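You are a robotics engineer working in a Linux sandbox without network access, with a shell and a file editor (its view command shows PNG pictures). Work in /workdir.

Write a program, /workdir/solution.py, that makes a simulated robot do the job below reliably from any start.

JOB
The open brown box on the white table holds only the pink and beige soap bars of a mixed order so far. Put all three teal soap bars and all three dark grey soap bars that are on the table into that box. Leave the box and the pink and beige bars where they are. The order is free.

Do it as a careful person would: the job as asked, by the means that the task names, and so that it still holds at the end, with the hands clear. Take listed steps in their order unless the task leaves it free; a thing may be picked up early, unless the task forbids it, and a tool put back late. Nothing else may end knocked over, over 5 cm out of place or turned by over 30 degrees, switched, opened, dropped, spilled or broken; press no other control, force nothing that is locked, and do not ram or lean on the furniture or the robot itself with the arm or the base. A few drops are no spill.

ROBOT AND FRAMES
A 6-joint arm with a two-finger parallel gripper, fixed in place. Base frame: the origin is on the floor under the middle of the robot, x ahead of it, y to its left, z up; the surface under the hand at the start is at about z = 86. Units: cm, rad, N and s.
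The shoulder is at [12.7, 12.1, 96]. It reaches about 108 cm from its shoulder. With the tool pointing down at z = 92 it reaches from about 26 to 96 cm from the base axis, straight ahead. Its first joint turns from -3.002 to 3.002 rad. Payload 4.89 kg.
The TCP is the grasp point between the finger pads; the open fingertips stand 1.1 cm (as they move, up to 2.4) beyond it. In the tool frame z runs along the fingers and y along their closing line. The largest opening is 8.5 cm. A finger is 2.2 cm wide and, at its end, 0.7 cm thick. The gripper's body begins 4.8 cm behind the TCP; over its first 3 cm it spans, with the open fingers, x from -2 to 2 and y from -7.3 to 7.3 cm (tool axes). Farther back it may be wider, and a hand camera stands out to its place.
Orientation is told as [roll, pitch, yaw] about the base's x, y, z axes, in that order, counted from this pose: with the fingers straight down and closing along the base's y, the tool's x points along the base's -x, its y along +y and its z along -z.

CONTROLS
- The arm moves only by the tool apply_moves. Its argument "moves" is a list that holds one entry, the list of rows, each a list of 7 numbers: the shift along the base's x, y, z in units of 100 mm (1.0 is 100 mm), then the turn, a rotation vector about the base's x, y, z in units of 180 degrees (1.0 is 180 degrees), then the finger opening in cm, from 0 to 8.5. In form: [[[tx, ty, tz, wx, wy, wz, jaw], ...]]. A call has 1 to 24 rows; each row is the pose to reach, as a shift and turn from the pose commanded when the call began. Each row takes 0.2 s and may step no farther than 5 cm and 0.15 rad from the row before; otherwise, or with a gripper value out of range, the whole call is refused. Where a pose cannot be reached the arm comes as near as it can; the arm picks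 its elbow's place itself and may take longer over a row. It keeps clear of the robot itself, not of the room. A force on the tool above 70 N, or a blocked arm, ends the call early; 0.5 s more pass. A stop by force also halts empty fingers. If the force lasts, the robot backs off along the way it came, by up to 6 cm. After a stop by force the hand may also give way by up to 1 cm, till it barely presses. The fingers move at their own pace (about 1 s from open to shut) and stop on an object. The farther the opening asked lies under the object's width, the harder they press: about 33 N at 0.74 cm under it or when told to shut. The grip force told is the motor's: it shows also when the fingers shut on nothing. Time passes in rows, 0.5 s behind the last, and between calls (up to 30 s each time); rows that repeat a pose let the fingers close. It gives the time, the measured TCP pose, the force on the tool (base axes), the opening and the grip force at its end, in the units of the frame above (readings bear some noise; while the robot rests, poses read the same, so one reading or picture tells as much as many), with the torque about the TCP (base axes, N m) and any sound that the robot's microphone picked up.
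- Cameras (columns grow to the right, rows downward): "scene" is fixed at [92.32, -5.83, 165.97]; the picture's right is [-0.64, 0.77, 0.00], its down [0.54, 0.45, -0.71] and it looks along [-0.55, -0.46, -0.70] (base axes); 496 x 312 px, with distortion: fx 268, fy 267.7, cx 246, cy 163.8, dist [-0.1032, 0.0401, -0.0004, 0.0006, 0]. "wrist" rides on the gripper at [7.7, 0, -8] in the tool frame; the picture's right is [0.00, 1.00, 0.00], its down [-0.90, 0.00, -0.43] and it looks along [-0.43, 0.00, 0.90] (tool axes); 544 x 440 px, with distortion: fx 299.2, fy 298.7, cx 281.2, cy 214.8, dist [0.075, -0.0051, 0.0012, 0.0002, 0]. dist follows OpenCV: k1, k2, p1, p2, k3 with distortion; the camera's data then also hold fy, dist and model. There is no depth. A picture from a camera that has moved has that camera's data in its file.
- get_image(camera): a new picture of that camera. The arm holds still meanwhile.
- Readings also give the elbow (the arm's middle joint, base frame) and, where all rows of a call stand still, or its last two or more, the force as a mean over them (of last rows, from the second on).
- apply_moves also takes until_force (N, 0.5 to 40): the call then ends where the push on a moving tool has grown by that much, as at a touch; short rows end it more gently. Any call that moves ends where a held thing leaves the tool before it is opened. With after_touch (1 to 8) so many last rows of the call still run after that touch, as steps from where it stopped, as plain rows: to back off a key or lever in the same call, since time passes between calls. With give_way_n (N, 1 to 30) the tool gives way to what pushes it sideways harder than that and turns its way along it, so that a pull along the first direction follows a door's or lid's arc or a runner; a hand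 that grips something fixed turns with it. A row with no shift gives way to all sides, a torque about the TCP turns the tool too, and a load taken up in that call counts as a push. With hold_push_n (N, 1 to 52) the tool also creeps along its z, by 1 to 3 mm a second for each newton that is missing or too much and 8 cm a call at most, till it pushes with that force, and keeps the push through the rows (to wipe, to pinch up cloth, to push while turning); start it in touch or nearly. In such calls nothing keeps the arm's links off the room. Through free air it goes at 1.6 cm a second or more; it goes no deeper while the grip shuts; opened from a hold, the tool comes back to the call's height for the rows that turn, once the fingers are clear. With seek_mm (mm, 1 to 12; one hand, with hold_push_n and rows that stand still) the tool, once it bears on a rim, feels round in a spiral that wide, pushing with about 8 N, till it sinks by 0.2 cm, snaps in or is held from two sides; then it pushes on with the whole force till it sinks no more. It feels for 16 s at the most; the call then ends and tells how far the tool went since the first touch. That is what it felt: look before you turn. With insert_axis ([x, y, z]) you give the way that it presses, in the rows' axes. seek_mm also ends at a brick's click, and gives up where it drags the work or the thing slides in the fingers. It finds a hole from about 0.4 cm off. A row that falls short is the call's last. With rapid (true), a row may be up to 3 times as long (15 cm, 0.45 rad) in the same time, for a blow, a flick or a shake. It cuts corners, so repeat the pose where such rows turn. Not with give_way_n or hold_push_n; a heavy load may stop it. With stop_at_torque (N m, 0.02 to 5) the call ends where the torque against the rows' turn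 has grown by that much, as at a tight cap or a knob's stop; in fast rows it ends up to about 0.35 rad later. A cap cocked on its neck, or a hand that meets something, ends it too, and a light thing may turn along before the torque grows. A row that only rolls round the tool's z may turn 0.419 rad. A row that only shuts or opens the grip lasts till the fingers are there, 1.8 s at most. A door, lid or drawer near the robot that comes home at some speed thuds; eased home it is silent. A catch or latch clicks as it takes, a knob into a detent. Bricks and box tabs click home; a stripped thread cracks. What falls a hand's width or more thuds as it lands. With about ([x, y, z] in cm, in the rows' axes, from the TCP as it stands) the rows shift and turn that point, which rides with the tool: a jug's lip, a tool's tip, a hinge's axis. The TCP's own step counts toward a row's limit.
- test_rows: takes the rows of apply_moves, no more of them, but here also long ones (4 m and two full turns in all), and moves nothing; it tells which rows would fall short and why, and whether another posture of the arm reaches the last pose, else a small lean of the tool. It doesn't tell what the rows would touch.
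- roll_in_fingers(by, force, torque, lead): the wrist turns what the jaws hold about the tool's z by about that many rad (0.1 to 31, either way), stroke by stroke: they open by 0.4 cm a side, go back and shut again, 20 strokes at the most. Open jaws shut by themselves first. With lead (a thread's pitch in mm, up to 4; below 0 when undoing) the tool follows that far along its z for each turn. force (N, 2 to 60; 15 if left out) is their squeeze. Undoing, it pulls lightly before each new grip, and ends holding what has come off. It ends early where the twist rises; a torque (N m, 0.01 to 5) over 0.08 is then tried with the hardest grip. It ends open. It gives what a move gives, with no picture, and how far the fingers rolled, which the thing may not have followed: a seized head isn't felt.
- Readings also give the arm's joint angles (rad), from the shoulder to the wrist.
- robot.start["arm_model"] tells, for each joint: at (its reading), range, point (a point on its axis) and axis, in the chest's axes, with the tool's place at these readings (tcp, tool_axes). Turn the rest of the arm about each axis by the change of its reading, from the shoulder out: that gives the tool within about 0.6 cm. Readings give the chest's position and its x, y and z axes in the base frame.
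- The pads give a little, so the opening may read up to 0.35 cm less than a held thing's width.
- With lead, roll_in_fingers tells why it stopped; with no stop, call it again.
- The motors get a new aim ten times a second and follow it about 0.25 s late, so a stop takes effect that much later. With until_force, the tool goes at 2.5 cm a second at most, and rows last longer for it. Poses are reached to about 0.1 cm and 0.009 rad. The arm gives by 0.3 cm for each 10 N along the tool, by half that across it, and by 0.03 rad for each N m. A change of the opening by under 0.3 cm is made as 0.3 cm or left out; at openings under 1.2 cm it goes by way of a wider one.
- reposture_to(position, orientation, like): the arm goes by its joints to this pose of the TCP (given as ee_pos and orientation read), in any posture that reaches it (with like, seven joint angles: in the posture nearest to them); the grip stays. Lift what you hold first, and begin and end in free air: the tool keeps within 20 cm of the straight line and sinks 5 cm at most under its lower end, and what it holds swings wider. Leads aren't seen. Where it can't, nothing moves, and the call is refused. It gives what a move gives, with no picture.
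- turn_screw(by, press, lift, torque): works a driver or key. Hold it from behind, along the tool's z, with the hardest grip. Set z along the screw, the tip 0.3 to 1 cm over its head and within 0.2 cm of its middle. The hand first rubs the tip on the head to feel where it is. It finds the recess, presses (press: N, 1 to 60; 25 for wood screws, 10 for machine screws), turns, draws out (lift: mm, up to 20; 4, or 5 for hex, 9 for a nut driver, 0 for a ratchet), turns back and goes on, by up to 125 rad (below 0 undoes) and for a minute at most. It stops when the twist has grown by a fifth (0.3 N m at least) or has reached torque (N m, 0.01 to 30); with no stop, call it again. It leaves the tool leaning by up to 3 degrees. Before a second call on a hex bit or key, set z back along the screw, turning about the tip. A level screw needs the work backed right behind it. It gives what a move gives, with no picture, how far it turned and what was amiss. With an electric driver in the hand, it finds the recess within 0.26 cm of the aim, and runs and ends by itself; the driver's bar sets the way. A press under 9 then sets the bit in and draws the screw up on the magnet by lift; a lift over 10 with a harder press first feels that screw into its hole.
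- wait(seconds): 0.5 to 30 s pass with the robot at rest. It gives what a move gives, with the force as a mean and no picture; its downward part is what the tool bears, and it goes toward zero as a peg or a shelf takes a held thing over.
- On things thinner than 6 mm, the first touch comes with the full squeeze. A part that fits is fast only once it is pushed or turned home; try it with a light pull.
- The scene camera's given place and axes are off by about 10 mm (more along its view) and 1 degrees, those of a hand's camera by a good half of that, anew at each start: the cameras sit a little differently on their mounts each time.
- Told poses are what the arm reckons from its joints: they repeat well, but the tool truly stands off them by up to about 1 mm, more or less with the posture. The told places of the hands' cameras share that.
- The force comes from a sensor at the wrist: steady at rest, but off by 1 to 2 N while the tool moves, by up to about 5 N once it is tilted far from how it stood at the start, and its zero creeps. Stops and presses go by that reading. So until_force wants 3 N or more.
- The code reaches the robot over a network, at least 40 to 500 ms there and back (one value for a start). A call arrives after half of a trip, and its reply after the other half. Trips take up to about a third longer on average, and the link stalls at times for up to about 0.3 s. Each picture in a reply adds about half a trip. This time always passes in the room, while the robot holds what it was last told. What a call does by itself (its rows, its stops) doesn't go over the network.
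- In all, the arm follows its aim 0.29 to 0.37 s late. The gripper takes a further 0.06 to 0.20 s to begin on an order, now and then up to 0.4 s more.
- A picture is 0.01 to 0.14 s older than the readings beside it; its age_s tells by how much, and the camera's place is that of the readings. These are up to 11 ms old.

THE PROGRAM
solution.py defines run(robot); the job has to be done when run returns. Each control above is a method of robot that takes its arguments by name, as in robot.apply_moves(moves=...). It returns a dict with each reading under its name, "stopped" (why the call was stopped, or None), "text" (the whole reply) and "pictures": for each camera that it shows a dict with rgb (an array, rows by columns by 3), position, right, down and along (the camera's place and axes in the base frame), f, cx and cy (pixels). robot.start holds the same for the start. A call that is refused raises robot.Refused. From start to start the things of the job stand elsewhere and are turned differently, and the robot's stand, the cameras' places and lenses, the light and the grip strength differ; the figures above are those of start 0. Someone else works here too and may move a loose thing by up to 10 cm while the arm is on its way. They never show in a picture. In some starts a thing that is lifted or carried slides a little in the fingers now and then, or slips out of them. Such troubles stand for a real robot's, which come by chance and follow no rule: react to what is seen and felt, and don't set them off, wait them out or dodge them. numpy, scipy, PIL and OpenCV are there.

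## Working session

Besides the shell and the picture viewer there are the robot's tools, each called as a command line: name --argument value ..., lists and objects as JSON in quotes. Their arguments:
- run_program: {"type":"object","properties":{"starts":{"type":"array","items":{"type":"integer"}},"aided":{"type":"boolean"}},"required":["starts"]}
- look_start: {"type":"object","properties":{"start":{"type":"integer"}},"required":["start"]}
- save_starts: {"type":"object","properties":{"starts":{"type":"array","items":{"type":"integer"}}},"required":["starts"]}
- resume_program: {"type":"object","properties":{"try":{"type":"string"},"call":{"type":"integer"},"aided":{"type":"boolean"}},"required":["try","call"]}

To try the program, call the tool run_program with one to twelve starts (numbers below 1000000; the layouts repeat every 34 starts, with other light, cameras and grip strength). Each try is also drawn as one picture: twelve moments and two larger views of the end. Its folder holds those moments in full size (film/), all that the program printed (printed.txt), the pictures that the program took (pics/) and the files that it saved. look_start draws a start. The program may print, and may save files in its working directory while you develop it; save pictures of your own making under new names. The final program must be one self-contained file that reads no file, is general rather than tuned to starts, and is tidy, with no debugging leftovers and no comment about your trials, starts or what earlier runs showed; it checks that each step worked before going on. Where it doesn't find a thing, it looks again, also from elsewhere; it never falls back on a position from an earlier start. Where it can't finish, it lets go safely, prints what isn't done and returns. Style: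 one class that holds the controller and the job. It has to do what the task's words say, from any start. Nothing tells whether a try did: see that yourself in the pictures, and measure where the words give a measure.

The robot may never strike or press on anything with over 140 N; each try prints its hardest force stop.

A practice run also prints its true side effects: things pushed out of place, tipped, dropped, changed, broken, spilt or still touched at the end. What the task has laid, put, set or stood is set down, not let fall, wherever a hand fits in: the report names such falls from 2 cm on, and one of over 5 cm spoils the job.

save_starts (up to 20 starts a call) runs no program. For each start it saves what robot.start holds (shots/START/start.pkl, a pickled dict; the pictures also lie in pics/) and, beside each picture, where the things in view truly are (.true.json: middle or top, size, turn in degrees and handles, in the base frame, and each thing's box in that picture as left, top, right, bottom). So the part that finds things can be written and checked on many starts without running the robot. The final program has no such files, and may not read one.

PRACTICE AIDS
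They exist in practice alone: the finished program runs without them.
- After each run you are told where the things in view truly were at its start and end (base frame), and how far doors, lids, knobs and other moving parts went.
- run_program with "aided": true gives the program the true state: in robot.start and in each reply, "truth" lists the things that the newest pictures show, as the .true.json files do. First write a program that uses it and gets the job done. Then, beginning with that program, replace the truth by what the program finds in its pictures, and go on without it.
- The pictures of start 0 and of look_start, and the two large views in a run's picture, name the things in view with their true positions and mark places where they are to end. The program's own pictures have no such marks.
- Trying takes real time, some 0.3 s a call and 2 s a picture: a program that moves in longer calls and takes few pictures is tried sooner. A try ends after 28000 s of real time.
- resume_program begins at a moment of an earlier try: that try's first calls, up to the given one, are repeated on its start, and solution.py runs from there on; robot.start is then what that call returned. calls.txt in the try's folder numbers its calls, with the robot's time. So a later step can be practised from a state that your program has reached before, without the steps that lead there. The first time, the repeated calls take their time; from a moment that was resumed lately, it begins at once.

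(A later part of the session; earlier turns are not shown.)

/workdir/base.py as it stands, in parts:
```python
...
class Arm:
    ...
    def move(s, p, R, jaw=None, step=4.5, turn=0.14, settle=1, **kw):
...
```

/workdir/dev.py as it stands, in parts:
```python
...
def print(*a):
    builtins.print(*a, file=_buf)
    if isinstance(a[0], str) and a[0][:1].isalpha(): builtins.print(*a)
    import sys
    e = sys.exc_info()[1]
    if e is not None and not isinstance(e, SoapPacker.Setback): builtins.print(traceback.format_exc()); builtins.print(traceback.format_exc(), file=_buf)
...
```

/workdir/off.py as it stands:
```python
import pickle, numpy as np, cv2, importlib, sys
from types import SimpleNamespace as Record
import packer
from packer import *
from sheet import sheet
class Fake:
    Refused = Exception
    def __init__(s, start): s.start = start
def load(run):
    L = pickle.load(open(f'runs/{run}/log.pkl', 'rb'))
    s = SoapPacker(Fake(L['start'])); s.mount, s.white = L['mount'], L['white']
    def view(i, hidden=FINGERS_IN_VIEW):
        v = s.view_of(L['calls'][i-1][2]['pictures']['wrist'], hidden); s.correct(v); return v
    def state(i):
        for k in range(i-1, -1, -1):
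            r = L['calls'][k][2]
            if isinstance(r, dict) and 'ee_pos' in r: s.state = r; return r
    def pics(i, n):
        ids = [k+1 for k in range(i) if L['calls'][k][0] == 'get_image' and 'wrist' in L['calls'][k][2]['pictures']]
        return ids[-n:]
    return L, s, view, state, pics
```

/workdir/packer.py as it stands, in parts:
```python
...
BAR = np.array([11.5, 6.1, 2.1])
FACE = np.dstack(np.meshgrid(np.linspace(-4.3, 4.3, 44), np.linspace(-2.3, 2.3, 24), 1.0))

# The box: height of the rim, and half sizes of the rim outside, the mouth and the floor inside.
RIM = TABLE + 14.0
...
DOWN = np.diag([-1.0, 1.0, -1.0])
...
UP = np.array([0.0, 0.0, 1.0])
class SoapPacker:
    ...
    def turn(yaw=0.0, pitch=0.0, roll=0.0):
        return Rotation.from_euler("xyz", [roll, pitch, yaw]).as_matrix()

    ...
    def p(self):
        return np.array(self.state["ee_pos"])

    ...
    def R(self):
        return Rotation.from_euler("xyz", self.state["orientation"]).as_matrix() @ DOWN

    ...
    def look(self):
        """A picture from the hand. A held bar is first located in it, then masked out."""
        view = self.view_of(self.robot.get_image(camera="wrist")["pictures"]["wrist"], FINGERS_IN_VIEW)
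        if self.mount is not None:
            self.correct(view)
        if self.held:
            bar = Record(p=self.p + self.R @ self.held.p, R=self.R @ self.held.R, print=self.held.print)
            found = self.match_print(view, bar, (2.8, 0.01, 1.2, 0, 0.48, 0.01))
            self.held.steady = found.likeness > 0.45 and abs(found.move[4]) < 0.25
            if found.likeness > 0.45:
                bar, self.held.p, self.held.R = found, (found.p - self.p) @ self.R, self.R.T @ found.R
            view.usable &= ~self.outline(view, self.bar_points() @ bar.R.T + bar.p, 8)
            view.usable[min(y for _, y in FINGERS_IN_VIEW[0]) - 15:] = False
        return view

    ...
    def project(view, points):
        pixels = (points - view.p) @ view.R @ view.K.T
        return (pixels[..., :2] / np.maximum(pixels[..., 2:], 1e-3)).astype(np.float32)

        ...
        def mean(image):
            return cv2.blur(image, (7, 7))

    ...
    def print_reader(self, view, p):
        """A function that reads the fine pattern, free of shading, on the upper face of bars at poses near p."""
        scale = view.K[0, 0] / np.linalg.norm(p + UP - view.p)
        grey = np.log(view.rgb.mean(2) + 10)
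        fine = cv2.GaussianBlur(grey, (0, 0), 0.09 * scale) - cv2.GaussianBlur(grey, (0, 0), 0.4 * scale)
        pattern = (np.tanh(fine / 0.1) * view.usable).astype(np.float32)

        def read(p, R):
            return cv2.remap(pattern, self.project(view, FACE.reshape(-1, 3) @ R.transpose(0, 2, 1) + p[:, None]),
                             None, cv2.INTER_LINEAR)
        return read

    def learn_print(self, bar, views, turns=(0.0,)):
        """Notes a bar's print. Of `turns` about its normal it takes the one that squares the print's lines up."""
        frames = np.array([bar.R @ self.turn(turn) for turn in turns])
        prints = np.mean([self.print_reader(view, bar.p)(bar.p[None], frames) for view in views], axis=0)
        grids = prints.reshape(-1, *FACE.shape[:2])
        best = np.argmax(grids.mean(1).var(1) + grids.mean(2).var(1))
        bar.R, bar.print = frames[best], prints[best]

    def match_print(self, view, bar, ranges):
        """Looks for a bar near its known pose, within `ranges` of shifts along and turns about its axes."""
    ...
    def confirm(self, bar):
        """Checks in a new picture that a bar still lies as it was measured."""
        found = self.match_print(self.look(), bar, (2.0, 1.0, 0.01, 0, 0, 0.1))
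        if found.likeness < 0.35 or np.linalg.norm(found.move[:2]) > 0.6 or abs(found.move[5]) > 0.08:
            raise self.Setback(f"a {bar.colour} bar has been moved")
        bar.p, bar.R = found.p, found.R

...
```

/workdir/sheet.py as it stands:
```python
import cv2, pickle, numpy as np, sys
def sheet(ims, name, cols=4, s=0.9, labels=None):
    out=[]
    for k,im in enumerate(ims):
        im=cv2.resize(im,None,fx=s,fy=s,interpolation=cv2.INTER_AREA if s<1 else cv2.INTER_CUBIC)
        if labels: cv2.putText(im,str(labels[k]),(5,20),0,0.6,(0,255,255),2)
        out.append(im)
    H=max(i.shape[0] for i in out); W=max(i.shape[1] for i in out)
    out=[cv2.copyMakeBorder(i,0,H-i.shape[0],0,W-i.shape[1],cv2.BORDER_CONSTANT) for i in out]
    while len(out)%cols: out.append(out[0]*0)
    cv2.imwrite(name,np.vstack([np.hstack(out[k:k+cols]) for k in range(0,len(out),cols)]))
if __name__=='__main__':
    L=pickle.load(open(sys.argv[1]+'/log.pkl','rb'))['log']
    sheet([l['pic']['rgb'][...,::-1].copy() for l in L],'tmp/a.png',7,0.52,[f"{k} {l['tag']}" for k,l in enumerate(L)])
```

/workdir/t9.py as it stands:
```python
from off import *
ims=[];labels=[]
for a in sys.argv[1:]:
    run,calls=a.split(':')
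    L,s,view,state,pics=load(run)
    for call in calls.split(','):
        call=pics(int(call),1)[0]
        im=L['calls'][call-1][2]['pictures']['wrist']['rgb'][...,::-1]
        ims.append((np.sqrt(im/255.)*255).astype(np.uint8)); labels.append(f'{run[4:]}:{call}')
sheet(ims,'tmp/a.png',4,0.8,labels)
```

```bash
cd /workdir && sed -n '/^\[8[0-9] /,/^\[11[0-9] /p' runs/012_start14/dev.txt | cut -c1-170; tail -24 runs/012_start14/dev.txt | cut -c1-170; sed -n '/^\[25[0-9] /,/^\[30[0-9] /p' runs/012_start15/dev.txt | cut -c1-170; python t9.py 012_start14:98,102,334,336,339,343 012_start15:257,273
```

```text
[80 109s] GRASP teal [ 68.7 -40.3  90.3] in bar [3.5  0.   1.05] rpy [ 0.   -0.    0.39] open 8.40 bite 0.85 cost 2.95 gap 20.8  1.4s
[80 109s] no slide 0.6s
Looking again: a teal bar is hemmed in, others go first.
[88 123s]   bar teal [ 76.63 -33.87  89.23] rpy [  0.  -0. 160.] s=0.87 own=0.71 con=2.31
[88 123s] MEASURED teal [ 76.63 -33.87  89.23] rpy [  0.  -0. 159.] s=0.87 own=0.71 con=2.31
[89 123s] GRASP teal [ 76.9 -34.   90.4] in bar [-0.28  0.    1.2 ] rpy [-0.    0.15 -0.36] open 8.40 bite 0.85 cost 0.17 gap 32.5  1.6s
[92 138s] match  [ 0.02 -0.02  0.    0.    0.    0.  ] 0.80
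[94 143s] match  [-0.03 -0.02  0.    0.    0.    0.  ] 0.81
[95 145s] jaw 4.8 [76.91, -34.04, 90.43] 6.08 38.8 [0.1, 0.7, 0.7]
[98 147s] match hand [-0.02 -0.02  0.    0.    0.    0.  ] 0.94
[99 150s] LAY [-4.18 -0.34 90.7 ] [ 0.    0.15 -0.79] gap 1.20 cost 2.45
[102 158s] match hand [-0.15  0.02 -0.9   0.    0.    0.  ] 0.85
[104 160s] match hand [-0.03 -0.02  0.    0.    0.    0.01] 0.80
[106 162s] match hand [0.03 0.   0.   0.   0.   0.  ] 0.79
[108 163s] match hand [ 0.02  0.05  0.    0.    0.   -0.01] 0.85
[108 163s] box 4 [ 21.98 -50.14] 44.5 score 1.03
[108 163s] LAY [ 4.17 -0.47 91.58] [ 0.    0.15 -0.79] gap 1.28 cost 2.43
   [113] t=179.7 [25.27, -47.58, 91.81] [-0.3, 0.2, 0.7] 6.08 ['stopped in row 9:  touch']
[114 181s] jaw 7.1 [25.28, -47.58, 91.81] 7.12 0.0 [-0.3, 0.1, 0.3]
   [308] t=528.6 [22.32, -44.62, 94.79] [1.0, -0.2, 1.6] 6.08 ['stopped in row 13: touch']
[309 530s] jaw 7.1 [22.32, -44.63, 94.79] 7.12 0.1 [1.0, 0.4, 1.0]
[318 540s] box 4 [ 21.98 -50.14] 44.5 score 1.64
[318 540s] growth 136.4
[326 552s]   bar teal [ 65.49 -41.61  89.21] rpy [ 0. -0. 22.] s=0.98 own=0.84 con=1.88
[326 552s] MEASURED teal [ 65.49 -41.61  89.21] rpy [ 0. -0. 21.] s=0.98 own=0.84 con=1.88
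[327 552s] GRASP teal [ 68.  -40.6  90.4] in bar [2.72 0.   1.2 ] rpy [ 0.01 -0.15  0.37] open 8.40 bite 0.85 cost 1.57 gap 18.4  1.4s
[330 564s] match  [0.   0.05 0.   0.   0.   0.  ] 0.61
[332 569s] match  [0.02 0.   0.   0.   0.   0.01] 0.56
[333 571s] jaw 4.8 [68.01, -40.6, 90.43] 6.12 38.6 [0.2, -0.7, 0.9]
[336 573s] match hand [-0.05  0.03 -0.04  0.    0.02 -0.01] 0.82
[337 576s] LAY [-4.81 -2.72 95.04] [-0.   -0.17 -0.79] gap 0.95 cost 7.53
[339 582s] match hand [ 0.1   0.05  0.    0.   -0.16  0.02] 0.40
[341 584s] match hand [ 0.1  -0.05  0.    0.    0.52 -0.01] 0.36
[343 586s] match hand [-0.22 -0.05  0.34  0.    0.48 -0.02] 0.39
[345 588s] match hand [ 0.08  0.07  0.    0.   -0.15  0.02] 0.37
[345 588s] box 4 [ 21.98 -50.14] 45.0 score 0.62
[345 588s] LAY [-4.81 -2.72 95.04] [-0.   -0.17 -0.78] gap 0.95 cost 7.53
   [349] t=601.1 [20.48, -55.45, 95.5] [0.3, -0.5, -0.9] 6.12 ['stopped in row 8:  touch']
[350 603s] jaw 7.1 [20.47, -55.45, 95.51] 7.12 0.1 [0.2, -0.1, -0.7]
[359 612s] box 4 [ 21.98 -50.14] 44.5 score 1.64
[359 612s] growth 121.8
Done: all teal and dark grey bars lie in the box.
cpu 102
[253 455s]   bar dark grey [ 20.5  -33.88  87.03] rpy [ 1. -0. 17.] s=0.83 own=0.61 con=3.13
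[253 455s] MEASURED dark grey [ 20.5  -33.88  87.03] rpy [ 1. -0. 17.] s=0.83 own=0.61 con=3.13
[256 455s] GRASP dark grey [ 23.5 -32.8  88.6] in bar [3.21 0.15 1.52] rpy [-0.08 -0.15  0.31] open 8.40 bite 0.52 cost 5.18 gap 1.0  1.4s
[258 455s] SLIDE [0.   0.38 3.69] rpy [ 0.   -0.13 -1.27] shift [0. 3. 0.] cost 0.31 0.7s
[261 472s] match  [-0.02 -0.05  0.    0.    0.    0.01] 0.92
[262 475s] jaw 1.5 [20.18, -32.91, 96.64] 1.52 0.1 [0.5, 0.2, 0.0]
   [263] t=479.4 [20.44, -33.58, 90.65] [0.3, 0.4, 0.8] 1.52 ['stopped in row 20: touch']
   [272] t=496.6 [13.38, -36.59, 105.99] [-0.3, 0.3, -0.4] 8.51 ["out of reach, approached as far as the arm can: row 1 (row 1: the arm would meet the robot's body; short
[273 497s]   bar dark grey [ 20.44 -31.1   87.1 ] rpy [ 1.  0. 18.] s=0.82 own=0.55 con=2.79
[273 497s] MEASURED dark grey [ 20.44 -31.1   87.1 ] rpy [ 1.  0. 16.] s=0.82 own=0.55 con=2.79
[274 497s] GRASP dark grey [ 23.5 -30.2  88.3] in bar [3.21 0.   1.25] rpy [ 0.03 -0.15  0.28] open 8.40 bite 0.79 cost 3.32 gap 2.5  1.7s
[274 497s] no slide 0.7s
[278 517s] match  [ 0.    0.03  0.    0.    0.   -0.01] 0.71
[280 522s] match  [0.02 0.   0.   0.   0.   0.01] 0.86
[281 524s] jaw 4.8 [23.51, -30.29, 88.37] 6.1 30.9 [-0.2, 0.5, 0.5]
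[284 527s] match hand [0. 0. 0. 0. 0. 0.] 0.99
[285 530s] LAY [ 4.2   4.5  93.76] [ 0.   -0.25  2.36] gap 1.24 cost 6.84
[289 542s] match hand [ 0.23 -0.12  0.    0.   -0.02 -0.01] 0.79
[291 545s] match hand [ 0.05  0.    0.    0.   -0.01  0.  ] 0.80
[293 547s] match hand [-0.03  0.    0.    0.   -0.01  0.  ] 0.78
[295 549s] match hand [ 0.03 -0.02 -0.    0.    0.    0.  ] 0.75
[295 549s] box 4 [ 21.8  -57.22] 45.5 score 0.91
[295 549s] LAY [ 4.37 -4.09 94.53] [-0.   -0.33 -0.77] gap 1.16 cost 7.63
   [300] t=572.5 [27.78, -57.0, 92.74] [-0.1, 0.6, 0.3] 6.07 ['stopped in row 23: touch']
[301 574s] jaw 7.1 [27.78, -57.0, 92.74] 7.1 0.1 [-0.2, 0.6, 0.0]
```

View /workdir/tmp/a.png

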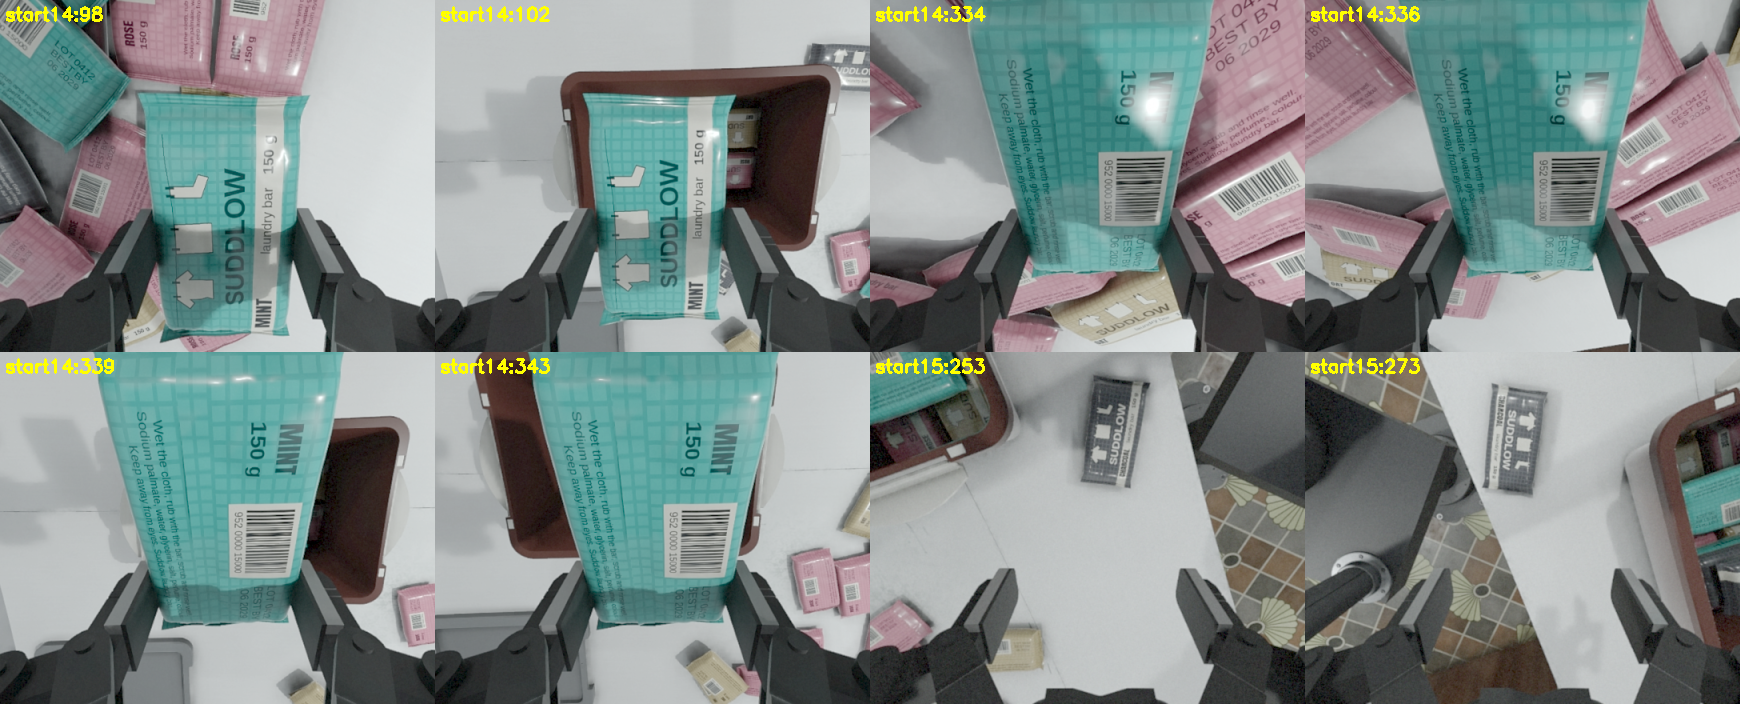

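```bash
cd /workdir && cat > t12.py <<'EOF'
from off import *
import glob,re
# collect in-hand sequences
seqs=[]
for d in sorted(glob.glob('runs/012_*')+glob.glob('runs/010_start19')+glob.glob('runs/010_start20')+glob.glob('runs/010_start12')):
    L,s,view,state,pics=load(d[5:])
    cur=None
    for l in open(d+'/dev.txt'):
        m=re.match(r'\[(\d+) ',l)
        if 'MEASURED' in l:
            v=re.findall(r'\[([^\]]*)\]',l); p=np.array(v[1].split(),float); R=Rotation.from_euler('xyz',np.array(v[2].split(),float),degrees=True).as_matrix(); col=l.split()[3]
        if 'jaw 4.8' in l:
            c=int(m[1]); state(c); along=R[:,0]@s.R
            hp=(p-s.p)@s.R*[1,0,1]; hR=DOWN@s.turn(pitch=np.arctan(-along[2]/along[0]))
            cur=dict(name=f'{d[5:]}:{c} {col}',views=[view(c+1)],poses=[(s.p+s.R@hp,s.R@hR)],s=s); seqs.append(cur)
        if 'match hand' in l and len(cur['views'])<3:
            c=int(m[1]); state(c); cur['views'].append(view(c)); cur['poses'].append((s.p+s.R@hp,s.R@hR))
for q in seqs: del q['s']
pickle.dump(seqs,open('tmp/seqs.pkl','wb')); print(len(seqs))
EOF
python t12.py; cat > t13.py <<'EOF'
from off import *
seqs=[q for q in pickle.load(open('tmp/seqs.pkl','rb')) if len(q['views'])>1]
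L,s,view,state,pics=load('012_start0')
def make(lo,hi,kind,k):
    def print_reader(view,p):
        scale=view.K[0,0]/np.linalg.norm(p+UP-view.p)
        grey=np.log(view.rgb.mean(2)+10)
        fine=cv2.GaussianBlur(grey,(0,0),lo*scale)-cv2.GaussianBlur(grey,(0,0),hi*scale)
        if kind=='tanh': pat=np.tanh(fine/k)
        else: pat=fine/np.sqrt(cv2.GaussianBlur(fine*fine,(0,0),0.4*scale)+k*k)*0.6
        pattern=(pat*view.usable).astype(np.float32)
        return lambda p,R: cv2.remap(pattern,s.project(view,FACE.reshape(-1,3)@R.transpose(0,2,1)+p[:,None]),None,cv2.INTER_LINEAR)
    return print_reader
for cfg in [(0.09,0.4,'tanh',0.1),(0.09,0.4,'tanh',0.04),(0.07,0.2,'tanh',0.04),(0.09,0.18,'tanh',0.03),(0.09,0.4,'n',0.02),(0.07,0.2,'n',0.015),(0.09,0.18,'n',0.01)]:
    s.print_reader=make(*cfg); out=[]
    for q in seqs:
        if 'teal' not in q['name'] and hash(q['name'])%3: continue
        b=Record(p=q['poses'][0][0],R=q['poses'][0][1]); s.learn_print(b,q['views'][:1])
        b.p,b.R=q['poses'][-1]; f=s.match_print(q['views'][-1],b,(2.8,0.01,1.2,0,0.48,0.01))
        b.p=b.p+b.R[:,1]*1.3; b.R=b.R@s.turn(0.3); g=s.match_print(q['views'][-1],b,(1.4,0.01,0.6,0,0.24,0.01))
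        out.append((f.likeness,g.likeness,np.abs(f.move[[0,2]]).max(),abs(f.move[4])))
    o=np.array(out); print(cfg,'true',np.round(np.sort(o[:,0])[[0,1,2,5,10,30]],2),'false',np.round(np.sort(o[:,1])[-3:],2),'move',np.round(np.sort(o[:,2])[-6:],2),np.round(np.sort(o[:,3])[-3:],2),flush=True)
EOF
PYTHONHASHSEED=0 timeout 550 python t13.py
```

```text
92
(0.09, 0.4, 'tanh', 0.1) true [0.4  0.4  0.5  0.55 0.63 0.82] false [0.35 0.37 0.46] move [0.25 0.27 0.28 0.28 0.52 0.9 ] [0.1  0.11 0.19]
(0.09, 0.4, 'tanh', 0.04) true [0.36 0.39 0.46 0.52 0.58 0.79] false [0.31 0.33 0.42] move [0.27 0.28 0.28 0.3  0.52 0.9 ] [0.07 0.09 0.11]
(0.07, 0.2, 'tanh', 0.04) true [0.23 0.32 0.34 0.52 0.62 0.85] false [0.19 0.2  0.23] move [0.52 0.68 0.68 0.97 1.   1.15] [0.08 0.09 0.11]
(0.09, 0.18, 'tanh', 0.03) true [0.2  0.34 0.34 0.52 0.62 0.86] false [0.19 0.19 0.2 ] move [0.68 0.75 0.97 1.   1.15 1.85] [0.09 0.09 0.11]
(0.09, 0.4, 'n', 0.02) true [0.5  0.53 0.54 0.6  0.67 0.81] false [0.27 0.27 0.29] move [0.25 0.28 0.28 0.28 0.49 0.9 ] [0.03 0.04 0.09]
(0.07, 0.2, 'n', 0.015) true [0.25 0.32 0.33 0.59 0.67 0.88] false [0.17 0.18 0.2 ] move [0.52 0.64 0.68 0.97 1.05 1.8 ] [0.09 0.09 0.11]
(0.09, 0.18, 'n', 0.01) true [0.3  0.32 0.48 0.61 0.7  0.88] false [0.17 0.18 0.2 ] move [0.52 0.64 0.68 0.97 1.05 1.8 ] [0.09 0.09 0.11]
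```

```bash
cd /workdir && cat > t14.py <<'EOF'
from off import *
import glob,re
cases=[]
for d in sorted(glob.glob('runs/012_*')+glob.glob('runs/010_start19')+glob.glob('runs/010_start18')+glob.glob('runs/010_start12')):
    L,s,view,state,pics=load(d[5:])
    lines=open(d+'/dev.txt').readlines()
    for k,l in enumerate(lines):
        m=re.match(r'\[(\d+) ',l)
        if 'MEASURED' in l:
            v=re.findall(r'\[([^\]]*)\]',l); p=np.array(v[1].split(),float); R=Rotation.from_euler('xyz',np.array(v[2].split(),float),degrees=True).as_matrix(); col=l.split()[3]
            ids=pics(int(m[1]),4)
        if 'match  ' in l:
            cases.append((f'{d[5:]}:{m[1]} {col}',p,R,[view(i) for i in ids],view(int(m[1])),'moved' in lines[k+1]))
def make(lo,hi,kind,k):
    def print_reader(view,p):
        scale=view.K[0,0]/np.linalg.norm(p+UP-view.p)
        grey=np.log(view.rgb.mean(2)+10)
        fine=cv2.GaussianBlur(grey,(0,0),lo*scale)-cv2.GaussianBlur(grey,(0,0),hi*scale)
        if kind=='tanh': pat=np.tanh(fine/k)
        else: pat=fine/np.sqrt(cv2.GaussianBlur(fine*fine,(0,0),0.4*scale)+k*k)*0.6
        pattern=(pat*view.usable).astype(np.float32)
        return lambda p,R: cv2.remap(pattern,s.project(view,FACE.reshape(-1,3)@R.transpose(0,2,1)+p[:,None]),None,cv2.INTER_LINEAR)
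    return print_reader
for cfg in [(0.09,0.4,'tanh',0.1),(0.09,0.4,'n',0.02),(0.09,0.4,'n',0.035)]:
    s.print_reader=make(*cfg); out=[];mv=[];turns=[]
    for name,p,R,vs,v,moved in cases:
        b=Record(p=p,R=R); s.learn_print(b,vs,np.radians(np.arange(-6,6.1,0.5))); turns.append(np.degrees(Rotation.from_matrix(R.T@b.R).as_rotvec()[2]))
        f=s.match_print(v,b,(2.0,1.0,0.01,0,0,0.1))
        if moved: mv.append(f.likeness); continue
        b.p=b.p+b.R[:,1]*3; b.R=b.R@s.turn(0.3); g=s.match_print(v,b,(1.0,0.6,0.01,0,0,0.05))
        out.append((f.likeness,g.likeness,np.linalg.norm(f.move[:2])))
    o=np.array(out); print(cfg,'true',np.round(np.sort(o[:,0])[[0,1,2,5,10,30]],2),'false',np.round(np.sort(o[:,1])[-3:],2),'moved',np.round(mv,2),'move',np.round(np.sort(o[:,2])[-4:],2),'turn',np.round(np.sort(np.abs(turns))[-6:],1),flush=True)
EOF
timeout 570 python t14.py
```

```text
(0.09, 0.4, 'tanh', 0.1) true [0.5  0.51 0.51 0.53 0.58 0.69] false [0.24 0.24 0.26] moved [0.2  0.33 0.14 0.35] move [0.11 0.11 0.11 0.12] turn [0.5 0.5 0.5 0.5 1.  1. ]
(0.09, 0.4, 'n', 0.02) true [0.53 0.54 0.54 0.57 0.6  0.66] false [0.23 0.23 0.26] moved [0.26 0.31 0.16 0.34] move [0.11 0.11 0.11 0.12] turn [1. 1. 1. 1. 1. 1.]
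(0.09, 0.4, 'n', 0.035) true [0.53 0.54 0.54 0.57 0.59 0.66] false [0.23 0.23 0.25] moved [0.25 0.32 0.15 0.34] move [0.11 0.11 0.11 0.12] turn [1. 1. 1. 1. 1. 1.]
```

```bash
cd /workdir && python - <<'EOF'
s=open('packer.py').read()
def rep(a,b,n=1):
    global s
    assert s.count(a)==n,(s.count(a),a)
    s=s.replace(a,b)
rep('''        pattern = (np.tanh(fine / 0.1) * view.usable).astype(np.float32)
''','''        strength = np.sqrt(cv2.GaussianBlur(fine ** 2, (0, 0), 0.4 * scale) + 0.025 ** 2)
        pattern = (0.6 * fine / strength * view.usable).astype(np.float32)
''')
rep("found.likeness > 0.45","found.likeness > SAME_PRINT",2)
rep("found.likeness < 0.35","found.likeness < SAME_PRINT")
rep('''np.linspace(-2.3, 2.3, 24), 1.0))
''','''np.linspace(-2.3, 2.3, 24), 1.0))
SAME_PRINT = 0.41
''')
open('packer.py','w').write(s)
EOF
cat packer.py dev.py > solution.py; python -c "import solution"
```

```text
(no output)
```

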